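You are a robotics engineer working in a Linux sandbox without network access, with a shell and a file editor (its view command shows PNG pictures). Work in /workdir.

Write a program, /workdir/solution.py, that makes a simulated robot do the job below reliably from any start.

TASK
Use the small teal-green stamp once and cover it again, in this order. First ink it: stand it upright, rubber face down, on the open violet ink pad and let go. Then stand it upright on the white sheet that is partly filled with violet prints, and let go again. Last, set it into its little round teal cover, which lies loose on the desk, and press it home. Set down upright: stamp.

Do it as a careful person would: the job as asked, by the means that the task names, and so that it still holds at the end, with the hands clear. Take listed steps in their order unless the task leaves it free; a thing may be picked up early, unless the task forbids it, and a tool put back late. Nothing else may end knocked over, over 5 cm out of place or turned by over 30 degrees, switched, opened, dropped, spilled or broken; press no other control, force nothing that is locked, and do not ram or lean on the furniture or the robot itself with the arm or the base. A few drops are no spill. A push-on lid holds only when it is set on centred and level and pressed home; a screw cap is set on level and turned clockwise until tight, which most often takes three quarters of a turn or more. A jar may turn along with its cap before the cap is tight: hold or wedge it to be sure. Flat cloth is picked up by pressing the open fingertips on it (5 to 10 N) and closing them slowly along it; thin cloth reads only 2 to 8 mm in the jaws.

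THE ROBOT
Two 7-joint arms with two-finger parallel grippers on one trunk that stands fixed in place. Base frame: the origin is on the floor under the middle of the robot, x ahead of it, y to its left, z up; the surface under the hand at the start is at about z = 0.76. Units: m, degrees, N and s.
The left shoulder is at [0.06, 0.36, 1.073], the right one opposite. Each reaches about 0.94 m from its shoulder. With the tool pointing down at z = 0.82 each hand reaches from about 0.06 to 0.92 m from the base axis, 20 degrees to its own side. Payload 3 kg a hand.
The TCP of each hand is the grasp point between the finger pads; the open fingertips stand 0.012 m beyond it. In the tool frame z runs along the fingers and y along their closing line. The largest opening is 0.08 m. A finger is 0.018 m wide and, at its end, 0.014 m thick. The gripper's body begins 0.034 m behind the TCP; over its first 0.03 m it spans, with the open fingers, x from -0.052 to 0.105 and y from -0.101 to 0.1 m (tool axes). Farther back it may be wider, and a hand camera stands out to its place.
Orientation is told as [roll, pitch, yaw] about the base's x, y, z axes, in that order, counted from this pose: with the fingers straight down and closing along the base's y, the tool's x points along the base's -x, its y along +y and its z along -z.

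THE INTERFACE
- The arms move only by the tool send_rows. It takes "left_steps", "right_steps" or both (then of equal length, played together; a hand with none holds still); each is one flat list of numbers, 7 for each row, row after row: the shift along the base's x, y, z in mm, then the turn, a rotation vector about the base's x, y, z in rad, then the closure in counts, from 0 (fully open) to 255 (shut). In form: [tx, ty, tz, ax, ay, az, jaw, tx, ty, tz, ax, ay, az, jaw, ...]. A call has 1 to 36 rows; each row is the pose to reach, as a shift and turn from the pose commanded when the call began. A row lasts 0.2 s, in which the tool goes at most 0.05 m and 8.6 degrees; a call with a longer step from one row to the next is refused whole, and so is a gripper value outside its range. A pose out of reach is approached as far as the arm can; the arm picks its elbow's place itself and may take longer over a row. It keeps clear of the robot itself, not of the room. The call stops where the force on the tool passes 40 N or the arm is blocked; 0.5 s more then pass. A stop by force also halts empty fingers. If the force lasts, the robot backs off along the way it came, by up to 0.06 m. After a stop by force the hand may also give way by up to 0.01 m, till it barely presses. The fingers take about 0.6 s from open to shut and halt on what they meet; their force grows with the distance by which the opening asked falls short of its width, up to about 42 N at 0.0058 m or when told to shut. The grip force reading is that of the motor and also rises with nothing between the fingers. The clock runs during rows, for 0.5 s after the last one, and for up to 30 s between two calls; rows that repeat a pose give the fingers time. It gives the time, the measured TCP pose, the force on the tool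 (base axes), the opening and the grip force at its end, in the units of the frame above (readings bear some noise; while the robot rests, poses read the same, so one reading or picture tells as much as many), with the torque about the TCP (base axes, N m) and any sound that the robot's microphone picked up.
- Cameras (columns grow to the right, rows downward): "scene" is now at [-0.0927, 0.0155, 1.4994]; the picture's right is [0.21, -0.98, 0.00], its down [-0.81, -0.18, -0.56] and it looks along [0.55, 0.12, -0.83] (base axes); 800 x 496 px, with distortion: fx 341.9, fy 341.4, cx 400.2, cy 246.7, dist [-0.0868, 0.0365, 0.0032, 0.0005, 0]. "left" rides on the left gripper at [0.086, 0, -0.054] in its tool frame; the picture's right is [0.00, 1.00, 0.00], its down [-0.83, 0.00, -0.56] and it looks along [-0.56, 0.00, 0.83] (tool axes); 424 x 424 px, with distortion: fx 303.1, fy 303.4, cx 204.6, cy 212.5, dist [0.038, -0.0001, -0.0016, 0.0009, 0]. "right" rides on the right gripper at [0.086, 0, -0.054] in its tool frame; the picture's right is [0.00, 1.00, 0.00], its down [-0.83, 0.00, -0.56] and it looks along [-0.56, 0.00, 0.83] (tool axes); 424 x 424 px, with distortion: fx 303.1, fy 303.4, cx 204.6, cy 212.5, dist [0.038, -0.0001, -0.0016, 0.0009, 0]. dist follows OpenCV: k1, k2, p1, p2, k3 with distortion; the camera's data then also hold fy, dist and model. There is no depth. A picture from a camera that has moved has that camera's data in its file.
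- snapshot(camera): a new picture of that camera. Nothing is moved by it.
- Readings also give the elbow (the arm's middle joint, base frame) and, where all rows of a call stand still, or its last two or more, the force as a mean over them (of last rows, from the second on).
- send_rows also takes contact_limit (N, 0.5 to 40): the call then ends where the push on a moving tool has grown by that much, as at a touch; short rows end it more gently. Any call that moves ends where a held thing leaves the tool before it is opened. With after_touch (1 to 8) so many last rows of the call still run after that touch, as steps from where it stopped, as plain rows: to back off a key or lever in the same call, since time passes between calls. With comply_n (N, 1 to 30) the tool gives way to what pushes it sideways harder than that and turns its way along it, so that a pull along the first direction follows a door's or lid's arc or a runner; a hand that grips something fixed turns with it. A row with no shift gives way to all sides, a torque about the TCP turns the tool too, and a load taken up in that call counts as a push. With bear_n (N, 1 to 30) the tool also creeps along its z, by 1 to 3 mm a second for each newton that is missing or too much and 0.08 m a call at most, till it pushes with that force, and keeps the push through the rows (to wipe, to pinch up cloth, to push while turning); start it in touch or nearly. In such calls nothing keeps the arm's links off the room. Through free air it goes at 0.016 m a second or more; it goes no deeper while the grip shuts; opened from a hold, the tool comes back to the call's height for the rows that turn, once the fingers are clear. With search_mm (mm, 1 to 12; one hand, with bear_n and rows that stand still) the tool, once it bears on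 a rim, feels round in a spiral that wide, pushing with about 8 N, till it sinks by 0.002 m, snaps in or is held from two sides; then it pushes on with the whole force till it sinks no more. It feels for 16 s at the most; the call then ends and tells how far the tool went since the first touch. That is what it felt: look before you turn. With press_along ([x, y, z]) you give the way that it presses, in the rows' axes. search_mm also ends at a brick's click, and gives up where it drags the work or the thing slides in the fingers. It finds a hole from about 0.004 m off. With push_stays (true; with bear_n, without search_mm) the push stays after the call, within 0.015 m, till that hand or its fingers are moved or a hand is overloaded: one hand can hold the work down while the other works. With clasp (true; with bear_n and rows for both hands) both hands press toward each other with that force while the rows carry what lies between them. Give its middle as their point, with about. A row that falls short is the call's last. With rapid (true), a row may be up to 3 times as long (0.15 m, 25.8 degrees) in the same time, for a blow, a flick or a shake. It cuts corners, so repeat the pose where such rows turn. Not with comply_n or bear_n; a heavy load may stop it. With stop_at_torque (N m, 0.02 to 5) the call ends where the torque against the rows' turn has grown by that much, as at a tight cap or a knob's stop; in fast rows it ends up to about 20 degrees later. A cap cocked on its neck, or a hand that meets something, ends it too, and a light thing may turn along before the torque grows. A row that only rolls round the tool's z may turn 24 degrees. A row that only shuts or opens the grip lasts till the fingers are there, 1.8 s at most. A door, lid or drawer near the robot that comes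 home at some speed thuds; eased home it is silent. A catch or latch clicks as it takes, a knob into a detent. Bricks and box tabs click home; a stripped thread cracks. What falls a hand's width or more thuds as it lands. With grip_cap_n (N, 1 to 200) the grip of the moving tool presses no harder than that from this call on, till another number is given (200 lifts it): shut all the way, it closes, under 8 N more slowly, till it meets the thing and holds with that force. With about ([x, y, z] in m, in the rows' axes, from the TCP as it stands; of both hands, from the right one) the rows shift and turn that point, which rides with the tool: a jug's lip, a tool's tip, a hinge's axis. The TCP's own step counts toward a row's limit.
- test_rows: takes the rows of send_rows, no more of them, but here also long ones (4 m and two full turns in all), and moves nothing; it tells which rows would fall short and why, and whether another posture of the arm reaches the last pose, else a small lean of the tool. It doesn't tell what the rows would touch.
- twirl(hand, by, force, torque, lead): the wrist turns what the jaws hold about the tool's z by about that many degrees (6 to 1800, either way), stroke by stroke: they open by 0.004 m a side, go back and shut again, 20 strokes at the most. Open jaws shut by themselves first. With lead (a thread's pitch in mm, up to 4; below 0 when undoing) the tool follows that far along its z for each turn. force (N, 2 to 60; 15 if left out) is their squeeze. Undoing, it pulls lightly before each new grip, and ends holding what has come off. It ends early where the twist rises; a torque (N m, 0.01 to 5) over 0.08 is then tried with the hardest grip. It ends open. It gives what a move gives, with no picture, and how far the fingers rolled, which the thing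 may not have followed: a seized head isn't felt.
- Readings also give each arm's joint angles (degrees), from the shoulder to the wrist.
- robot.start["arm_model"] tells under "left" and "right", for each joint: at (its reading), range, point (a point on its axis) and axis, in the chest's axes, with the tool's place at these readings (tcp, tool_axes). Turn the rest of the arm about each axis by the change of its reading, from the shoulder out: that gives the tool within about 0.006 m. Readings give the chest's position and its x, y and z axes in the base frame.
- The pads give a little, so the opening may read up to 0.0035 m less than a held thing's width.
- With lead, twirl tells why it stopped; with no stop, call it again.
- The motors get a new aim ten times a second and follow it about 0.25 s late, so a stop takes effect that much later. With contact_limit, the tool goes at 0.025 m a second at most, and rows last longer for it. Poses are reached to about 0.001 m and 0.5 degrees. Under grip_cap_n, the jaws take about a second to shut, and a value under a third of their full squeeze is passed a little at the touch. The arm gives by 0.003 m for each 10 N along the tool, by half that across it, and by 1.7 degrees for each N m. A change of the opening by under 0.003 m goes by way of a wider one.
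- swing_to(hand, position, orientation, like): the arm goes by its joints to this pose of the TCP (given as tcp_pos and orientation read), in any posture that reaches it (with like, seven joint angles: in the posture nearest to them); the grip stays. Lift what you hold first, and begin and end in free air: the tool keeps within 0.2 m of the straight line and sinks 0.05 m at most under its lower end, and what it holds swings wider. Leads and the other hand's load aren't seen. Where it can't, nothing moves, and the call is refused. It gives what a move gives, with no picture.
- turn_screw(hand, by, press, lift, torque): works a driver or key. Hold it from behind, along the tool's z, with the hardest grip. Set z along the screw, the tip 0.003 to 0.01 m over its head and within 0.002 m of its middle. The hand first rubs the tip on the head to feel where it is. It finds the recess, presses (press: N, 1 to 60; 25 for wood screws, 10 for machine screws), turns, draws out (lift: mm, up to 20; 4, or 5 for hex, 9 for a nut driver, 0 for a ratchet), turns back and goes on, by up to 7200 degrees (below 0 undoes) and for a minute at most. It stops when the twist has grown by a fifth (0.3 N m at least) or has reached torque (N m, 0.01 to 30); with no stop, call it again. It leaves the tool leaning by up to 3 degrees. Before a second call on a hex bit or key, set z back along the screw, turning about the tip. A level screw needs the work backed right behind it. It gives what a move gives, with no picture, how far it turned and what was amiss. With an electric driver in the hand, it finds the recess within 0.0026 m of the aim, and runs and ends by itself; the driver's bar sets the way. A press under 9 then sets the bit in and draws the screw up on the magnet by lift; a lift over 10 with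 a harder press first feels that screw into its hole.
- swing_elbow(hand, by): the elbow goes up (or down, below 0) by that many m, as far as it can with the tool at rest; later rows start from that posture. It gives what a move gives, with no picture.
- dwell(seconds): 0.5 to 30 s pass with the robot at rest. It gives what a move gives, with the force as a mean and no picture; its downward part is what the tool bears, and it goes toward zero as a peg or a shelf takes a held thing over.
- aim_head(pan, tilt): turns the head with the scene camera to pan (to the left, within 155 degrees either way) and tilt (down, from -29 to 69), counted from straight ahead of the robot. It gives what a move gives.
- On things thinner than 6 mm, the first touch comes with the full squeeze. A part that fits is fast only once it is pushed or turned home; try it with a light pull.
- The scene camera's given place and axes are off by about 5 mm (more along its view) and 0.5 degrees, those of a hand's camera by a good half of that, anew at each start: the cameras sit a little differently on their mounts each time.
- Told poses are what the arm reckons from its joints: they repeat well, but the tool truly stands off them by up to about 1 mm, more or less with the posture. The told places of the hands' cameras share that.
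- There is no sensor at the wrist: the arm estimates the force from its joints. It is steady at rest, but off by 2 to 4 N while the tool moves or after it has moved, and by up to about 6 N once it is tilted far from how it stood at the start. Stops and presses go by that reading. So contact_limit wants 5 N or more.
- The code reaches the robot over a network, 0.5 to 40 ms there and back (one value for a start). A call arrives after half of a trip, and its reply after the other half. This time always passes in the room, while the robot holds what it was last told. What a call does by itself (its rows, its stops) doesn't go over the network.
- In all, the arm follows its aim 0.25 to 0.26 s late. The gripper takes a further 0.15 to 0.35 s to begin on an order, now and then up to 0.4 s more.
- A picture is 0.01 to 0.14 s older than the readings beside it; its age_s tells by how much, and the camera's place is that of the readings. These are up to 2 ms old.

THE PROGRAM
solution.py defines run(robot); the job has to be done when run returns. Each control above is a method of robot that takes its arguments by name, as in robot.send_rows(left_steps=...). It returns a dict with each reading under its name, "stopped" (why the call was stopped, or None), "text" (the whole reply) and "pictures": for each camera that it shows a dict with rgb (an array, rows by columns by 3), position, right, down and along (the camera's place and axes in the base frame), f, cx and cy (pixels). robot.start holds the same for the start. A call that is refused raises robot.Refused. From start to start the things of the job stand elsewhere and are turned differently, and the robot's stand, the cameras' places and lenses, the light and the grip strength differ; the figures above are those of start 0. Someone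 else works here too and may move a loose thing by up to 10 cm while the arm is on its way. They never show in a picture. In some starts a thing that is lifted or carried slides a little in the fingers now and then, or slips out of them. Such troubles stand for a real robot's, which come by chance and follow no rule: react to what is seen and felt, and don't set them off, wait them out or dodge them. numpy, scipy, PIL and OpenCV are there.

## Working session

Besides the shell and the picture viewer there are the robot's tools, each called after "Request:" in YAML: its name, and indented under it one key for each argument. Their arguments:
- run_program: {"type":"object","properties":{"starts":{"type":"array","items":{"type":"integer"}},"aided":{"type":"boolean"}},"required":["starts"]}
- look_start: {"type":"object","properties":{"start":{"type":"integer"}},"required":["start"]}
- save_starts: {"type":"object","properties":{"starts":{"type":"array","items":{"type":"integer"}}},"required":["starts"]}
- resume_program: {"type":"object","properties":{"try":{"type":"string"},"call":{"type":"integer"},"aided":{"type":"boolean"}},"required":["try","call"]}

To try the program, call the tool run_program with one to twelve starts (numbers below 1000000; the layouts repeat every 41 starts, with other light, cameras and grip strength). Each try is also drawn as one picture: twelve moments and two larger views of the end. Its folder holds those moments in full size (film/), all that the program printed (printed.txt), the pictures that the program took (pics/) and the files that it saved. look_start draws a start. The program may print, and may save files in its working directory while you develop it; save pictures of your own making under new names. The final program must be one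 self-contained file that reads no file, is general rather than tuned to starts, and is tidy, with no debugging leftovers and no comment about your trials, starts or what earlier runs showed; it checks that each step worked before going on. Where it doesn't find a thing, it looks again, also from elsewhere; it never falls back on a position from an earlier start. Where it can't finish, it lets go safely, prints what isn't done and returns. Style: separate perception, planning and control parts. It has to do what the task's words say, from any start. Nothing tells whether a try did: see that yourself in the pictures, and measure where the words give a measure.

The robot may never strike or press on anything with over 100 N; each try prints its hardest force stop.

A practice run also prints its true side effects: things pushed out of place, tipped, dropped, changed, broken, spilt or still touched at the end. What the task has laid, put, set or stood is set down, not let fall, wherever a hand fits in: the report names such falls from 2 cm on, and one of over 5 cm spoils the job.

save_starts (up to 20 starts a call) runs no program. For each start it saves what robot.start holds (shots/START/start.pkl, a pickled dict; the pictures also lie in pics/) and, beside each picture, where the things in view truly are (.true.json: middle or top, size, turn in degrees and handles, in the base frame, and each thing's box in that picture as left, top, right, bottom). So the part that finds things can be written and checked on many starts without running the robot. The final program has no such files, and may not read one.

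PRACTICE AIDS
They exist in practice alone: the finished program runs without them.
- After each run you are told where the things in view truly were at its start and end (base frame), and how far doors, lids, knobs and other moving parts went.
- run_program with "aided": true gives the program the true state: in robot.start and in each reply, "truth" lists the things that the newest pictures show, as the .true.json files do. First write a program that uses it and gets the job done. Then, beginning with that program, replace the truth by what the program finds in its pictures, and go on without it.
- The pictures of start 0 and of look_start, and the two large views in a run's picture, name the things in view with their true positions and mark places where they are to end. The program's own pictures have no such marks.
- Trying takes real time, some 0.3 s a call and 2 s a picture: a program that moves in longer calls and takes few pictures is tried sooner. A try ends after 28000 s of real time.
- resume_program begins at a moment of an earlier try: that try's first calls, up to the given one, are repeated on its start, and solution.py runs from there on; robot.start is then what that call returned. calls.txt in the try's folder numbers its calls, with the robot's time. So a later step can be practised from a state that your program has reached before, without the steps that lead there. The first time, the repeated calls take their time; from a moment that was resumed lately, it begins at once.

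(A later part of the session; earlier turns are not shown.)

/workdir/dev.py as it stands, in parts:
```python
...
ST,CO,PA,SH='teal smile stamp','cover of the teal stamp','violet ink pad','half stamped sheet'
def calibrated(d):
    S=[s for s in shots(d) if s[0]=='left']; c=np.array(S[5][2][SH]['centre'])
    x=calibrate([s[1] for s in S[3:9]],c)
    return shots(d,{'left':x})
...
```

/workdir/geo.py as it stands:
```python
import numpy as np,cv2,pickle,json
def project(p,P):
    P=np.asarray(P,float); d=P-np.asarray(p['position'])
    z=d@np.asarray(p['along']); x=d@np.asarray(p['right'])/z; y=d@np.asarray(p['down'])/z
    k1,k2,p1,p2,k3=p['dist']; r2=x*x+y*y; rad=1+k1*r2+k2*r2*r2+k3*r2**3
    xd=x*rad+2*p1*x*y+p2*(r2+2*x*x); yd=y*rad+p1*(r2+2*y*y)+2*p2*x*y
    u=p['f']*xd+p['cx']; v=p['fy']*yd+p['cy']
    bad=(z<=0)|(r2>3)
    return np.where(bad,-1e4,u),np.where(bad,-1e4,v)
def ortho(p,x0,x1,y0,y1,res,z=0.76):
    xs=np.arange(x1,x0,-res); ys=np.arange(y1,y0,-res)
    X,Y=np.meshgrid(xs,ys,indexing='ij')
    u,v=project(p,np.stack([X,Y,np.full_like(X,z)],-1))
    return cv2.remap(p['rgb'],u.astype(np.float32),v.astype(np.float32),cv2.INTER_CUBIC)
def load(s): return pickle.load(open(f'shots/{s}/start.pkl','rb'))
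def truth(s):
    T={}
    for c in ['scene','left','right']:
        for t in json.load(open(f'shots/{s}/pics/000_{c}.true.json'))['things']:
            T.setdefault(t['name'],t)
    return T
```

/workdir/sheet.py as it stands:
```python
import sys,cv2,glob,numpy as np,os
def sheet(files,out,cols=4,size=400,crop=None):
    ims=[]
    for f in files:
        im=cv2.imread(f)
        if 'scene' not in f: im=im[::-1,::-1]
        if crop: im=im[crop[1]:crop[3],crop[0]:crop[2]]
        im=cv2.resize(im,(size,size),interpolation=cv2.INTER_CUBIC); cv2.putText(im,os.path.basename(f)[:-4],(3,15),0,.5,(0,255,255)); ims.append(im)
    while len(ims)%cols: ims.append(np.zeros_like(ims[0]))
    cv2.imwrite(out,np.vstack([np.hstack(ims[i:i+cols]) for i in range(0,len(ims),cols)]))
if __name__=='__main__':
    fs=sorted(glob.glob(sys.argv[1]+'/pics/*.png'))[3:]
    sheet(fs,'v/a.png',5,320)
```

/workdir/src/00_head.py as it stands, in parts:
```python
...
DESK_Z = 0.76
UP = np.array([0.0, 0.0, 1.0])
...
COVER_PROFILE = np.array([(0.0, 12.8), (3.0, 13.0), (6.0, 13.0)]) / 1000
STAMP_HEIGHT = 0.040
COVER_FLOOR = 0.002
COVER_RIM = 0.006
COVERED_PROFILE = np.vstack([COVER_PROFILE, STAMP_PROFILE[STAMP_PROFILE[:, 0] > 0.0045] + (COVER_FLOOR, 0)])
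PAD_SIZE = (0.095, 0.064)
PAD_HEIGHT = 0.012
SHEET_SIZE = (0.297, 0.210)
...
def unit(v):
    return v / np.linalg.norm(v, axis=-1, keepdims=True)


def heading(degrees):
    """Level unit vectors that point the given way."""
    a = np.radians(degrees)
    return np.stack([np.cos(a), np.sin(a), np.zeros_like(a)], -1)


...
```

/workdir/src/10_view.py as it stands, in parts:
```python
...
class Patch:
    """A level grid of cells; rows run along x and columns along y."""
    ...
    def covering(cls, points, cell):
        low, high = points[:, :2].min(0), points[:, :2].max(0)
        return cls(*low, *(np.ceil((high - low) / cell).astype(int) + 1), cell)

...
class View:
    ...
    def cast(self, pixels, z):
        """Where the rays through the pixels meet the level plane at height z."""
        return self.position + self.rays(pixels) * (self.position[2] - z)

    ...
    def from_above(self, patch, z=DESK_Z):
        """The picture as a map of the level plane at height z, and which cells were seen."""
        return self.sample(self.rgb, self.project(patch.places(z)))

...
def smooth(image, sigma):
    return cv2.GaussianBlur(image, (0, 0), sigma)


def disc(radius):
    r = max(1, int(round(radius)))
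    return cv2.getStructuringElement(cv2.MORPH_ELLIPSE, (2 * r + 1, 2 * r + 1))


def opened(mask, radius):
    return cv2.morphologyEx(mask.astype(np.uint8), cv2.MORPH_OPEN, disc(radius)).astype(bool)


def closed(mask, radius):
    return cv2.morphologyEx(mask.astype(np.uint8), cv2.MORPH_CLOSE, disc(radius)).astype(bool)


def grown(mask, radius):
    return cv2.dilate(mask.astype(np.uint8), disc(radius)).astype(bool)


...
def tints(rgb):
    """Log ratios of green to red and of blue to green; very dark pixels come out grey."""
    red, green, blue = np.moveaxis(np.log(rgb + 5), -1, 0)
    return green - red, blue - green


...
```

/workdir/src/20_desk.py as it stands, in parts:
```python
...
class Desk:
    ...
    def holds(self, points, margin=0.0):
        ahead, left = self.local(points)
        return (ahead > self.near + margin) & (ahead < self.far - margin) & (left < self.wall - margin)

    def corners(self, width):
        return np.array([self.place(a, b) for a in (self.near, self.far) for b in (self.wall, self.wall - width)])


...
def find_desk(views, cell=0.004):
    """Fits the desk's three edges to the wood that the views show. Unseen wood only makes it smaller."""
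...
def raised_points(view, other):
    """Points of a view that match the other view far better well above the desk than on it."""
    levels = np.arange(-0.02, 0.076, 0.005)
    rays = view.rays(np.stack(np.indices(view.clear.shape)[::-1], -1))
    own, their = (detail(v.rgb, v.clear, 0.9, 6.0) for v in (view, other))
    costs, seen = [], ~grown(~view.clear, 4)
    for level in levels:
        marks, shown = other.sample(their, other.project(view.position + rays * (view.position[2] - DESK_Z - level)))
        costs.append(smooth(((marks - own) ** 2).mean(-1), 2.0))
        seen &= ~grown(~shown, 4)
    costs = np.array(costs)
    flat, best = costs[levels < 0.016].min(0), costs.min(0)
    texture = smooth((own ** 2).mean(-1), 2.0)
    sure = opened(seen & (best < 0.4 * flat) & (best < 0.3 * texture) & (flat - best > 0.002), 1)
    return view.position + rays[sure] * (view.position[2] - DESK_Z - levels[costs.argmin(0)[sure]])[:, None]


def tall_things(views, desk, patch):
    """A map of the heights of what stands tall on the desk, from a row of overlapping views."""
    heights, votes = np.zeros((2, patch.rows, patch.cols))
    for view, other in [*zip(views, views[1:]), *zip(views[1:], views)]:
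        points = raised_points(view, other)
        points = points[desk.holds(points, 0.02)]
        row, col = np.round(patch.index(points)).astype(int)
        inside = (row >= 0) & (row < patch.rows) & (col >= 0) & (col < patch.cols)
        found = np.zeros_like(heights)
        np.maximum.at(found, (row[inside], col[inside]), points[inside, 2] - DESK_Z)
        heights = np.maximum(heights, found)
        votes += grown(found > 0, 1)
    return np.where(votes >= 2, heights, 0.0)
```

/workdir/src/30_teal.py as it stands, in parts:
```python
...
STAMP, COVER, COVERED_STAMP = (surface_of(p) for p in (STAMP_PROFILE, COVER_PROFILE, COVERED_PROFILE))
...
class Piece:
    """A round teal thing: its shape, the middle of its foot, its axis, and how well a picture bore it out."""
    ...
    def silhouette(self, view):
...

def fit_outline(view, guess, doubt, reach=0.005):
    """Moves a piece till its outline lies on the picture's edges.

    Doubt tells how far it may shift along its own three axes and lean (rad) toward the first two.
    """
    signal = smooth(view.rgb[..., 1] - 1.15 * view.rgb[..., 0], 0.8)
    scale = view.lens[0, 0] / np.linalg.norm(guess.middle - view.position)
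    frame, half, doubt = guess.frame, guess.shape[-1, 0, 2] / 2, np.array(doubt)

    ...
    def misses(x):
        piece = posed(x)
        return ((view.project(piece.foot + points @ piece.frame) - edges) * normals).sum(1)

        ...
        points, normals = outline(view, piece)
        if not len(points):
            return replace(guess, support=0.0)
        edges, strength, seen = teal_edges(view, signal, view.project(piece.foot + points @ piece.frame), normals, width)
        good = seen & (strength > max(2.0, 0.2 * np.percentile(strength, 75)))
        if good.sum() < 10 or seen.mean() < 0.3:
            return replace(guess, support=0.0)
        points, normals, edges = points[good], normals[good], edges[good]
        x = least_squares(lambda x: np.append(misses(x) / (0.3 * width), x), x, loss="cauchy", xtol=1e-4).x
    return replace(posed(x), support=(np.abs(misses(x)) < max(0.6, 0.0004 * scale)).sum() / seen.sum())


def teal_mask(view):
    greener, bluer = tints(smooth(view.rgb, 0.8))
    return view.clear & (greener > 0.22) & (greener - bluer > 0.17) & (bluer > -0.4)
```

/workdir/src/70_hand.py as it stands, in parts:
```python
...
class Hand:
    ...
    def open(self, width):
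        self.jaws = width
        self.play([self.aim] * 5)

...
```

View /workdir/v/a.png

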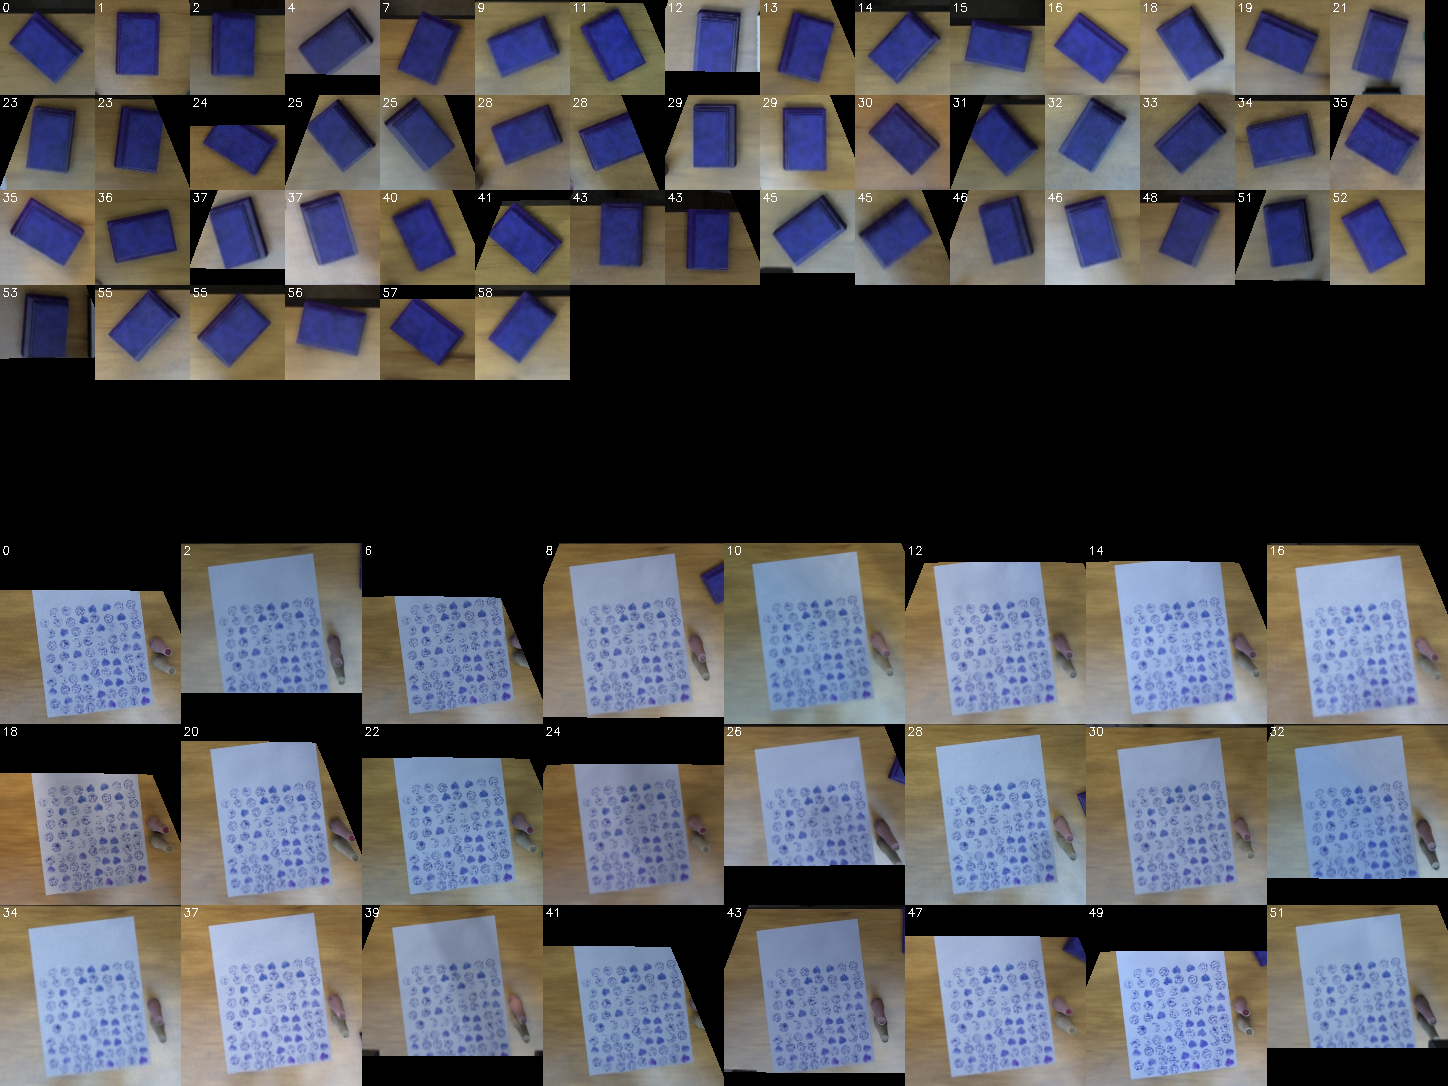

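```bash
cd /workdir && cat >> src/30_teal.py <<'E'
def teal_blobs(view, desk):
    """Masks of the teal patches on the desk that have about the size of the stamp or its cover."""
    labels, count = ndimage.label(closed(teal_mask(view), 2))
    for label in 1 + np.flatnonzero(np.bincount(labels.ravel())[1:] >= 12):
        blob = labels == label
        place = view.cast(ndimage.center_of_mass(blob)[::-1], DESK_Z + 0.01)
        area = blob.sum() * (np.linalg.norm(place - view.position) / view.lens[0, 0]) ** 2
        if 0.00004 < area < 0.0022 and desk.holds(place, -0.02):
            yield blob


def guesses(view, blob):
    """What a teal patch may be, each with its doubts for fit_outline."""
    pixels = np.argwhere(blob)[:, ::-1]
    low, middle = (view.cast(pixels.mean(0), DESK_Z + z) for z in (0.003, 0.018))
    away = unit((low - view.position) * [1, 1, 0])
    for shift in (0.0, 0.007):
        yield Piece(COVER, low + shift * away - 0.003 * UP, UP), (0.01, 0.01, 0, 0, 0)
    yield Piece(STAMP, middle - 0.016 * UP, UP), (0.01, 0.01, 0.006, 0, 0)
    spread = view.cast(pixels, DESK_Z + LYING_HEIGHT)
    lengthwise = np.linalg.eigh(np.cov(spread.T))[1][:, -1]
    for way in (lengthwise, -lengthwise):
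        axis = unit(way - np.tan(np.radians(LYING_SLOPE)) * UP)
        yield Piece(STAMP, spread.mean(0) - 0.017 * axis, axis), (0.01, 0.003, 0.01, 0.4, 0.02)


def merit(view, piece, blob):
    """How well a piece explains a teal patch: edges met, no teal left over, and a stamp teal all over."""
    inside = piece.silhouette(view) & view.clear
    spill = (blob & ~grown(inside, 1)).sum() / blob.sum()
    fill = (blob & inside).sum() / max(inside.sum(), 1)
    return piece.support - 1.5 * spill - (0 if piece.shape is COVER else max(0.75 - fill, 0))


def find_pieces(view, desk):
    """Each stamp or cover that a view may show, with its lead over the other reading of that patch."""
    for blob in teal_blobs(view, desk):
        fits = [fit_outline(view, *guess, reach=0.007) for guess in guesses(view, blob)]
        merits = np.array([merit(view, fit, blob) for fit in fits])
        is_cover = np.array([fit.shape is COVER for fit in fits])
        for own in (is_cover, ~is_cover):
            best = np.argmax(np.where(own, merits, -np.inf))
            if merits[best] > 0.5:
                yield fits[best], merits[best] - max(merits[~own].max(), 0.3)


def find_piece(views, desk, shape, expected=None):
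    """The stamp or the cover: the one that is where it was expected, or else the clearest one."""
    best, best_lead = None, 0.12
    for view in views:
        for piece, lead in find_pieces(view, desk):
            if expected is not None and np.linalg.norm((piece.foot - expected)[:2]) < 0.012:
                lead += 0.25
            if piece.shape is shape and lead > best_lead:
                best, best_lead = piece, lead
    return best


def find_held_stamp(view, expected):
    """The stamp between the fingers, which may have slid along its axis, or None."""
    fits = [fit_outline(view, replace(expected, foot=expected.foot - slide * expected.axis),
                        (0.003, 0.003, 0.005, 0.12, 0.12)) for slide in (0.0, 0.005, 0.010)]
    best = max(fits, key=lambda fit: fit.support)
    return best if best.support > 0.55 else None


E
cat > src/40_flat.py <<'E'
# ----------------------------------------------------------------------------
# Perception: the ink pad and the sheet, by their colours and sizes
# ----------------------------------------------------------------------------
@dataclass(frozen=True)
class Rectangle:
    centre: np.ndarray
    turn: float
    size: tuple

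    def depth(self, points):
        """How far inside the nearest edge the points lie."""
        offsets = points - self.centre
        return np.minimum(*(side / 2 - np.abs(offsets @ heading(self.turn + a)) for side, a in zip(self.size, (0, 90))))


def fit_rectangle(evidence, patch, size):
    """The rectangle of a given size with the highest mean evidence, and that mean."""
    cells = Patch.around((0, 0), np.hypot(*size) / 2, patch.cell).places(0.0)
    best, best_mean = None, -np.inf
    for turn in np.arange(0.0, 180.0, 3.0):
        kernel = np.clip(0.5 + Rectangle(np.zeros(3), turn, size).depth(cells) / patch.cell, 0, 1).astype(np.float32)
        means = cv2.filter2D(evidence.astype(np.float32), -1, kernel / kernel.sum(), borderType=cv2.BORDER_CONSTANT)
        if means.max() > best_mean:
            best = Rectangle(patch.place(*np.unravel_index(means.argmax(), means.shape)), turn, size)
            best_mean = means.max()
    return best, best_mean


def vote(masks, seen):
    """1 where most of the views that see a cell say yes, -1 where they don't, 0 where none sees it."""
    yes, count = np.sum(np.logical_and(masks, seen), 0), np.sum(seen, 0)
    return np.where(count == 0, 0, np.where(2 * yes > count, 1, -1))


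def find_pad(views, patch):
    maps, seen = zip(*(view.from_above(patch, DESK_Z + PAD_HEIGHT / 2) for view in views))
    evidence = vote([tints(smooth(rgb, 0.7))[1] > 0.42 for rgb in maps], seen)
    pad, mean = fit_rectangle(evidence, patch, PAD_SIZE)
    inside = evidence[pad.depth(patch.places()) > 0.004]
    return pad if mean > 0.4 and (inside < 0).mean() < 0.1 else None


def paper_and_ink(view, patch):
    """Maps of printed-on paper, of the violet ink on it, and of what the view sees."""
    rgb, seen = view.from_above(patch)
    bluer = tints(smooth(rgb, 0.7))[1]
    wider_than_a_print = disc(0.014 / patch.cell)
    ground = cv2.morphologyEx(np.where(seen, bluer, 1).astype(np.float32), cv2.MORPH_OPEN, wider_than_a_print)
    bright = cv2.morphologyEx(rgb[..., 1] * seen, cv2.MORPH_CLOSE, wider_than_a_print)
    ink = seen & (bluer - ground > 0.1) & (ground > 0.0) & (ground < 0.38) & (bright > 70) & (rgb[..., 1] < 0.9 * bright)
    printed = opened(closed(ink, 0.015 / patch.cell), 0.012 / patch.cell)
    ink &= grown(printed, 0.025 / patch.cell)
    if ink.sum() * patch.cell ** 2 < 0.0003:
        return np.zeros_like(seen), np.zeros_like(seen), seen
    tint, level = np.median(ground[ink]), np.median(bright[ink])
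    return seen & (bluer > tint - 0.09) & (ground < 0.42) & (bright > 0.5 * level), ink, seen


def find_sheet(views, patch):
    """The sheet with the prints, the middle of the prints and the blank spot nearest to its centre; or None."""
    papers, inks, seen = zip(*(paper_and_ink(view, patch) for view in views))
    seen = [shown & ink.any() for shown, ink in zip(seen, inks)]
    ink = np.any(inks, 0)
    sheet, mean = fit_rectangle(vote(papers, seen) + 0.5 * ink, patch, SHEET_SIZE)
    places = patch.places()
    ink &= sheet.depth(places) > 0
    if mean < 0.7 or ink.sum() * patch.cell ** 2 < 0.002:
        return None
    blank = np.minimum(ndimage.distance_transform_edt(~ink) * patch.cell, 0.016)
    worth = 10 * blank - np.linalg.norm(places - sheet.centre, axis=-1) - (sheet.depth(places) < 0.04)
    return sheet, places[ink].mean(0), places[np.unravel_index(worth.argmax(), worth.shape)]


def on_sheet(view, point):
    """Whether a view shows the printed sheet all round a point."""
    patch = Patch.around(point, 0.12, 0.002)
    paper, _, seen = paper_and_ink(view, patch)
    around = seen & (np.linalg.norm((patch.places() - point)[..., :2], axis=-1) < 0.03)
    return around.sum() * patch.cell ** 2 > 0.0005 and paper[around].mean() > 0.9


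E
python3 - <<'E'
s=open('/workdir/src/00_head.py').read()
s=s.replace("STAMP_HEIGHT = 0.040\n","STAMP_HEIGHT = 0.040\nLYING_HEIGHT = 0.011       # of the axis at the stamp's middle, when it lies on its side\nLYING_SLOPE = 10.0\n")
open('/workdir/src/00_head.py','w').write(s)
s=open('/workdir/src/20_desk.py').read()
s=s.replace("sure = opened(seen & (best < 0.4 * flat) & (best < 0.3 * texture) & (flat - best > 0.002), 1)","sure = opened(seen & (best < 0.4 * flat) & (best < 0.3 * texture) & (flat - best > 0.002) & (best < costs[-1]), 1)")
s=s.replace("votes >= 2","votes >= 3")
open('/workdir/src/20_desk.py','w').write(s)
E
cat > t8.py <<'E'
from dev import *
import time,sys
ims=[];maps=[]
for d in sys.argv[1:]:
    S=[s for s in calibrated(d) if s[0]=='left']; T=S[0][2]
    for s in S[1:5]: T={**s[2],**T}
    V=[s[1] for s in S[:5]]; desk=find_desk(V); print(d)
    P=Patch.covering(desk.corners(0.9),0.004); t=time.time(); H=tall_things(V,desk,P)
    lab,n=ndimage.label(grown(H>0,2))
    for i in range(1,n+1): m=(lab==i)&(H>0); print('   tall',P.places()[m].mean(0)[:2],m.sum(),H[m].max().round(3),np.median(H[m]).round(3))
    t=time.time(); pad=find_pad(V,Patch.covering(desk.corners(0.9),0.002)); print('   pad',((pad.centre-T[PA]['centre'])*1000)[:2].round(1),(pad.turn-T[PA]['yaw'])%180,'%.1fs'%(time.time()-t))
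    t=time.time(); sh,mid,spot=find_sheet(V,Patch.covering(desk.corners(0.9),0.003)); print('   sheet',((sh.centre-T[SH]['centre'])*1000)[:2].round(1),sh.turn,mid-sh.centre,spot-sh.centre,'%.1fs'%(time.time()-t),[on_sheet(s[1],spot) for s in S])
    t=time.time()
    for i,s in enumerate(S):
        for p,lead in find_pieces(s[1],desk):
            n=CO if p.shape is COVER else ST
            print('     ',i,n[:5],((p.foot-[*T[n]['centre'][:2],.76])*1000).round(1),'tilt %d sup %.2f lead %.2f'%(p.tilt,p.support,lead))
    print(time.time()-t)
E
python3 t8.py runs/010_*
```

```text
runs/010_start0
   tall [ 0.653 -0.063] 39 0.05 0.045
   tall [0.8   0.074] 45 0.05 0.04
   pad [ 1. -1.] 89.0 0.4s
   sheet [ 1. -1.] 6.0 [ 0.045  0.021 -0.   ] [0.006 0.015 0.   ] 0.2s [np.False_, np.True_, np.True_, np.True_, np.True_, np.True_, np.True_, np.True_, np.True_, np.False_, np.True_, np.False_]
      0 cover [0.5 0.1 0. ] tilt 0 sup 0.76 lead 0.27
      0 teal  [ 3.2 -3.  -8.1] tilt 0 sup 1.00 lead 0.64
      1 cover [0.2 0.5 0. ] tilt 0 sup 0.98 lead 0.30
      1 teal  [-233.4  -55.8   -2. ] tilt 0 sup 0.69 lead -0.30
      1 teal  [  4.1  -1.6 -10.6] tilt 0 sup 1.00 lead 0.62
      2 cover [0.6 0.2 0. ] tilt 0 sup 1.00 lead 0.00
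      2 teal  [-233.6  -55.5    4.5] tilt 0 sup 1.00 lead 0.00
      2 teal  [  9.5  -0.1 -14.6] tilt 0 sup 1.00 lead 0.70
      3 cover [ 0.2 -0.4  0. ] tilt 0 sup 1.00 lead 0.00
      3 teal  [-233.8  -58.2    5.5] tilt 0 sup 1.00 lead 0.00
      3 teal  [  7.2   2.8 -11.9] tilt 0 sup 1.00 lead 0.70
      9 cover [ 0.2 -0.3  0. ] tilt 0 sup 0.82 lead 0.19
      9 teal  [-242.   -48.8    7.7] tilt 96 sup 0.76 lead -0.19
      10 cover [ 0.5 -0.6  0. ] tilt 0 sup 0.75 lead 0.16
      10 teal  [-235.3  -56.3    1.3] tilt 0 sup 0.61 lead -0.16
      11 teal  [ 0.8 -0.6 -1.9] tilt 0 sup 1.00 lead 0.70
2.0716183185577393
runs/010_start17
   tall [0.593 0.329] 15 0.045 0.04
   tall [ 0.653 -0.012] 28 0.055 0.045
   pad [1. 1.] 89.0 0.4s
   sheet [1. 1.] 6.0 [ 0.047  0.018 -0.   ] [0.009 0.012 0.   ] 0.2s [np.False_, np.False_, np.True_, np.True_, np.True_, np.True_, np.True_, np.True_, np.True_, np.False_, np.False_, np.False_]
      0 cover [  1.2 159.7   0. ] tilt 0 sup 0.73 lead -0.25
      0 teal  [ 0.1  0.8 -4.2] tilt 0 sup 0.98 lead 0.25
      0 cover [-0.   0.7  0. ] tilt 0 sup 0.93 lead 0.25
      0 teal  [  -2.7 -164.   -29.3] tilt 0 sup 0.69 lead -0.25
      1 cover [  1.5 161.5   0. ] tilt 0 sup 0.66 lead -0.44
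      1 teal  [ 2.2 -4.3  9.2] tilt 134 sup 1.00 lead 0.44
      1 cover [0.9 0.6 0. ] tilt 0 sup 1.00 lead 0.00
      1 teal  [   0.3 -158.3    1.9] tilt 0 sup 1.00 lead 0.00
      2 teal  [ 1.5  1.7 -2.9] tilt 0 sup 0.97 lead 0.59
      2 cover [1.  0.4 0. ] tilt 0 sup 1.00 lead 0.00
      2 teal  [  -0.6 -159.2    1.1] tilt 0 sup 1.00 lead 0.00
      3 cover [1.2 0.5 0. ] tilt 0 sup 1.00 lead 0.33
      3 teal  [  -0.6 -162.     5.5] tilt 0 sup 0.67 lead -0.33
      9 cover [0.1 0.3 0. ] tilt 0 sup 0.77 lead 0.47
      10 cover [0.3 0.7 0. ] tilt 0 sup 0.91 lead 0.35
      10 teal  [  -2.9 -157.4    1.8] tilt 0 sup 0.61 lead -0.35
      11 teal  [ 0.1  0.7 -0.8] tilt 0 sup 0.92 lead 0.43
1.795365571975708
runs/010_start26
   tall [0.624 0.191] 22 0.045 0.04
   tall [ 0.698 -0.013] 28 0.05 0.045
   tall [ 1.02  -0.107] 12 0.07 0.07
   pad [ 0. -0.] 89.0 0.4s
   sheet [-0. -0.] 6.0 [ 0.048  0.021 -0.   ] [-0.012 -0.006  0.   ] 0.2s [np.False_, np.False_, np.True_, np.True_, np.True_, np.True_, np.True_, np.True_, np.True_, np.True_, np.False_]
      0 cover [-266.5  322.2    0. ] tilt 0 sup 0.72 lead -0.28
      0 teal  [-0.1 -1.  -4.1] tilt 0 sup 1.00 lead 0.28
      1 cover [-265.5  323.4    0. ] tilt 0 sup 0.95 lead -0.05
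      1 teal  [-0.1 -0.3  3.3] tilt 0 sup 1.00 lead 0.05
      2 cover [-265.5  324.1    0. ] tilt 0 sup 0.73 lead -0.21
      2 teal  [ 0.2 -0.9 -1.1] tilt 0 sup 0.94 lead 0.21
      2 cover [-0.3 -2.4  0. ] tilt 0 sup 0.54 lead 0.16
      3 cover [-265.6  325.3    0. ] tilt 0 sup 0.67 lead -0.20
      3 teal  [ 0.1 -3.5  5.6] tilt 0 sup 0.86 lead 0.20
      3 cover [-0.4 -1.9  0. ] tilt 0 sup 0.64 lead 0.21
      4 cover [-0.5 -1.7  0. ] tilt 0 sup 0.69 lead -0.15
      4 teal  [ 303.2 -342.1  -40.5] tilt 126 sup 0.84 lead 0.15
      7 cover [ 0.1 -1.4  0. ] tilt 0 sup 0.74 lead 0.30
      8 cover [-0.5 -1.5  0. ] tilt 0 sup 0.64 lead 0.23
      9 cover [-263.4  325.1    0. ] tilt 0 sup 0.91 lead 0.61
      10 teal  [ 0.1 -0.8 -1.8] tilt 0 sup 0.89 lead 0.46
2.3087191581726074
runs/010_start3
   tall [0.22  0.696] 21 0.05 0.04
   tall [0.501 0.482] 28 0.07 0.04
   pad [-1.   0.6] 89.0 0.5s
   sheet [1.  0.6] 51.0 [ 0.023  0.045 -0.   ] [-0.006  0.015  0.   ] 0.3s [np.False_, np.True_, np.True_, np.True_, np.True_, np.True_, np.True_, np.True_, np.True_, np.False_, np.False_, np.False_]
      0 cover [-478.8   61.7    0. ] tilt 0 sup 0.80 lead -0.20
      0 teal  [-0.   0.1 -1.9] tilt 0 sup 1.00 lead 0.20
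      1 teal  [-0.5  0.8 -2.8] tilt 0 sup 1.00 lead 0.54
      1 cover [0.4 0.6 0. ] tilt 0 sup 0.89 lead 0.36
      1 teal  [464.6 -60.9  12.8] tilt 99 sup 0.60 lead -0.36
      2 teal  [-1.5  2.  -4.5] tilt 0 sup 0.93 lead 0.55
      2 cover [0.3 0.7 0. ] tilt 0 sup 1.00 lead 0.60
      3 cover [-0.3  1.   0. ] tilt 0 sup 1.00 lead 0.50
      4 cover [-0.2  0.5  0. ] tilt 0 sup 0.96 lead 0.62
      9 cover [-0.5  0.7  0. ] tilt 0 sup 0.89 lead 0.38
      9 teal  [468.3 -61.5   8.3] tilt 113 sup 0.51 lead -0.38
      10 cover [-0.3  1.2  0. ] tilt 0 sup 0.96 lead 0.51
      11 teal  [-0.2  0.1 -1.7] tilt 0 sup 1.00 lead 0.70
1.8804471492767334
```

```bash
cd /workdir && python3 - <<'E'
s=open('src/30_teal.py').read()
s=s.replace('''        x = least_squares(lambda x: np.append(misses(x) / (0.3 * width), x), x, loss="cauchy", xtol=1e-4).x
''','''        weight = np.sqrt(40 / len(points))
        x = least_squares(lambda x: np.append(weight * tamed(misses(x) / (0.25 * width)), x), x, xtol=1e-4).x
''')
s=s.replace('''def fit_outline(''','''def tamed(misses):
    """Misses whose squares grow only slowly once they are large."""
    return np.sign(misses) * np.sqrt(np.log1p(misses ** 2))


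def fit_outline(''')
s=s.replace('''def find_pieces(view, desk):''','''def settled(view, piece):
    """A standing piece moved along its line of sight onto the desk or the pad, if it seems to be about there."""
    sight = piece.middle - view.position
    gap = min(DESK_Z + np.array([0.0, PAD_HEIGHT]) - piece.foot[2], key=abs)
    if piece.tilt > 10 or abs(gap) > 0.001 + 0.06 * (sight @ sight):
        return piece
    return replace(piece, foot=piece.foot + sight * gap / sight[2])


def find_pieces(view, desk):''')
s=s.replace("yield fits[best], merits","yield settled(view, fits[best]), merits")
open('src/30_teal.py','w').write(s)
s=open('src/40_flat.py').read()
s=s.replace("ndimage.distance_transform_edt(~ink) * patch.cell, 0.016)","ndimage.distance_transform_edt(~closed(ink, 0.035 / patch.cell)) * patch.cell, 0.018)")
open('src/40_flat.py','w').write(s)
E
python3 t8.py runs/010_start26 runs/010_start0 | cut -c1-100; python3 sheet.py runs/010_start26
```

```text
runs/010_start26
   tall [0.624 0.191] 22 0.045 0.04
   tall [ 0.698 -0.013] 28 0.05 0.045
   tall [ 1.02  -0.107] 12 0.07 0.07
   pad [ 0. -0.] 89.0 0.4s
   sheet [-0. -0.] 6.0 [ 0.048  0.021 -0.   ] [-0.072 -0.021  0.   ] 0.2s [np.False_, np.False_, np.
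      0 cover [-266.5  322.2    0. ] tilt 0 sup 0.72 lead -0.28
      0 teal  [ 0.4 -0.1  0. ] tilt 0 sup 1.00 lead 0.28
      1 cover [-265.5  323.4    0. ] tilt 0 sup 0.95 lead -0.05
      1 teal  [ 0.2 -0.4  0. ] tilt 0 sup 1.00 lead 0.05
      2 cover [-265.5  324.1    0. ] tilt 0 sup 0.74 lead -0.21
      2 teal  [ 0.1 -1.1  0. ] tilt 0 sup 0.96 lead 0.21
      2 cover [-0.1 -2.6  0. ] tilt 0 sup 0.57 lead 0.27
      3 cover [-265.6  325.3    0. ] tilt 0 sup 0.67 lead -0.19
      3 teal  [ 0.3 -1.   0. ] tilt 0 sup 0.85 lead 0.19
      3 cover [-0.1 -2.1  0. ] tilt 0 sup 0.63 lead 0.19
      4 cover [-0.3 -1.8  0. ] tilt 0 sup 0.62 lead 0.32
      7 cover [ 0.1 -1.4  0. ] tilt 0 sup 0.75 lead 0.41
      8 cover [-0.4 -1.5  0. ] tilt 0 sup 0.63 lead 0.31
      9 cover [-263.3  325.1    0. ] tilt 0 sup 0.91 lead 0.61
      10 teal  [-0.6 -0.6  0. ] tilt 0 sup 0.89 lead 0.47
2.8484764099121094
runs/010_start0
   tall [ 0.653 -0.063] 39 0.05 0.045
   tall [0.8   0.074] 45 0.05 0.04
   pad [ 1. -1.] 89.0 0.4s
   sheet [ 1. -1.] 6.0 [ 0.045  0.021 -0.   ] [-0.075 -0.012  0.   ] 0.2s [np.False_, np.False_, np.
      0 cover [0.6 0.3 0. ] tilt 0 sup 0.71 lead 0.22
      0 teal  [-0.4  0.3  0. ] tilt 0 sup 1.00 lead 0.64
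      1 cover [0.2 0.5 0. ] tilt 0 sup 0.98 lead 0.31
      1 teal  [-233.2  -55.3    0. ] tilt 0 sup 0.68 lead -0.31
      1 teal  [-0.5  0.   0. ] tilt 0 sup 1.00 lead 0.64
      2 cover [0.6 0.2 0. ] tilt 0 sup 1.00 lead 0.00
      2 teal  [-233.5  -56.3    0. ] tilt 0 sup 1.00 lead 0.00
      2 teal  [-0.  0.  0.] tilt 0 sup 1.00 lead 0.70
      3 cover [ 0.2 -0.4  0. ] tilt 0 sup 1.00 lead 0.00
      3 teal  [-233.8  -57.6    0. ] tilt 0 sup 1.00 lead 0.00
      3 teal  [-0.2 -0.2  0. ] tilt 0 sup 1.00 lead 0.70
      9 cover [ 0.2 -0.4  0. ] tilt 0 sup 0.84 lead 0.48
      10 cover [ 0.6 -0.7  0. ] tilt 0 sup 0.75 lead 0.17
      10 teal  [-234.8  -56.7    0. ] tilt 0 sup 0.61 lead -0.17
      11 teal  [-0.4 -0.1  0. ] tilt 0 sup 1.00 lead 0.70
2.7974603176116943
```

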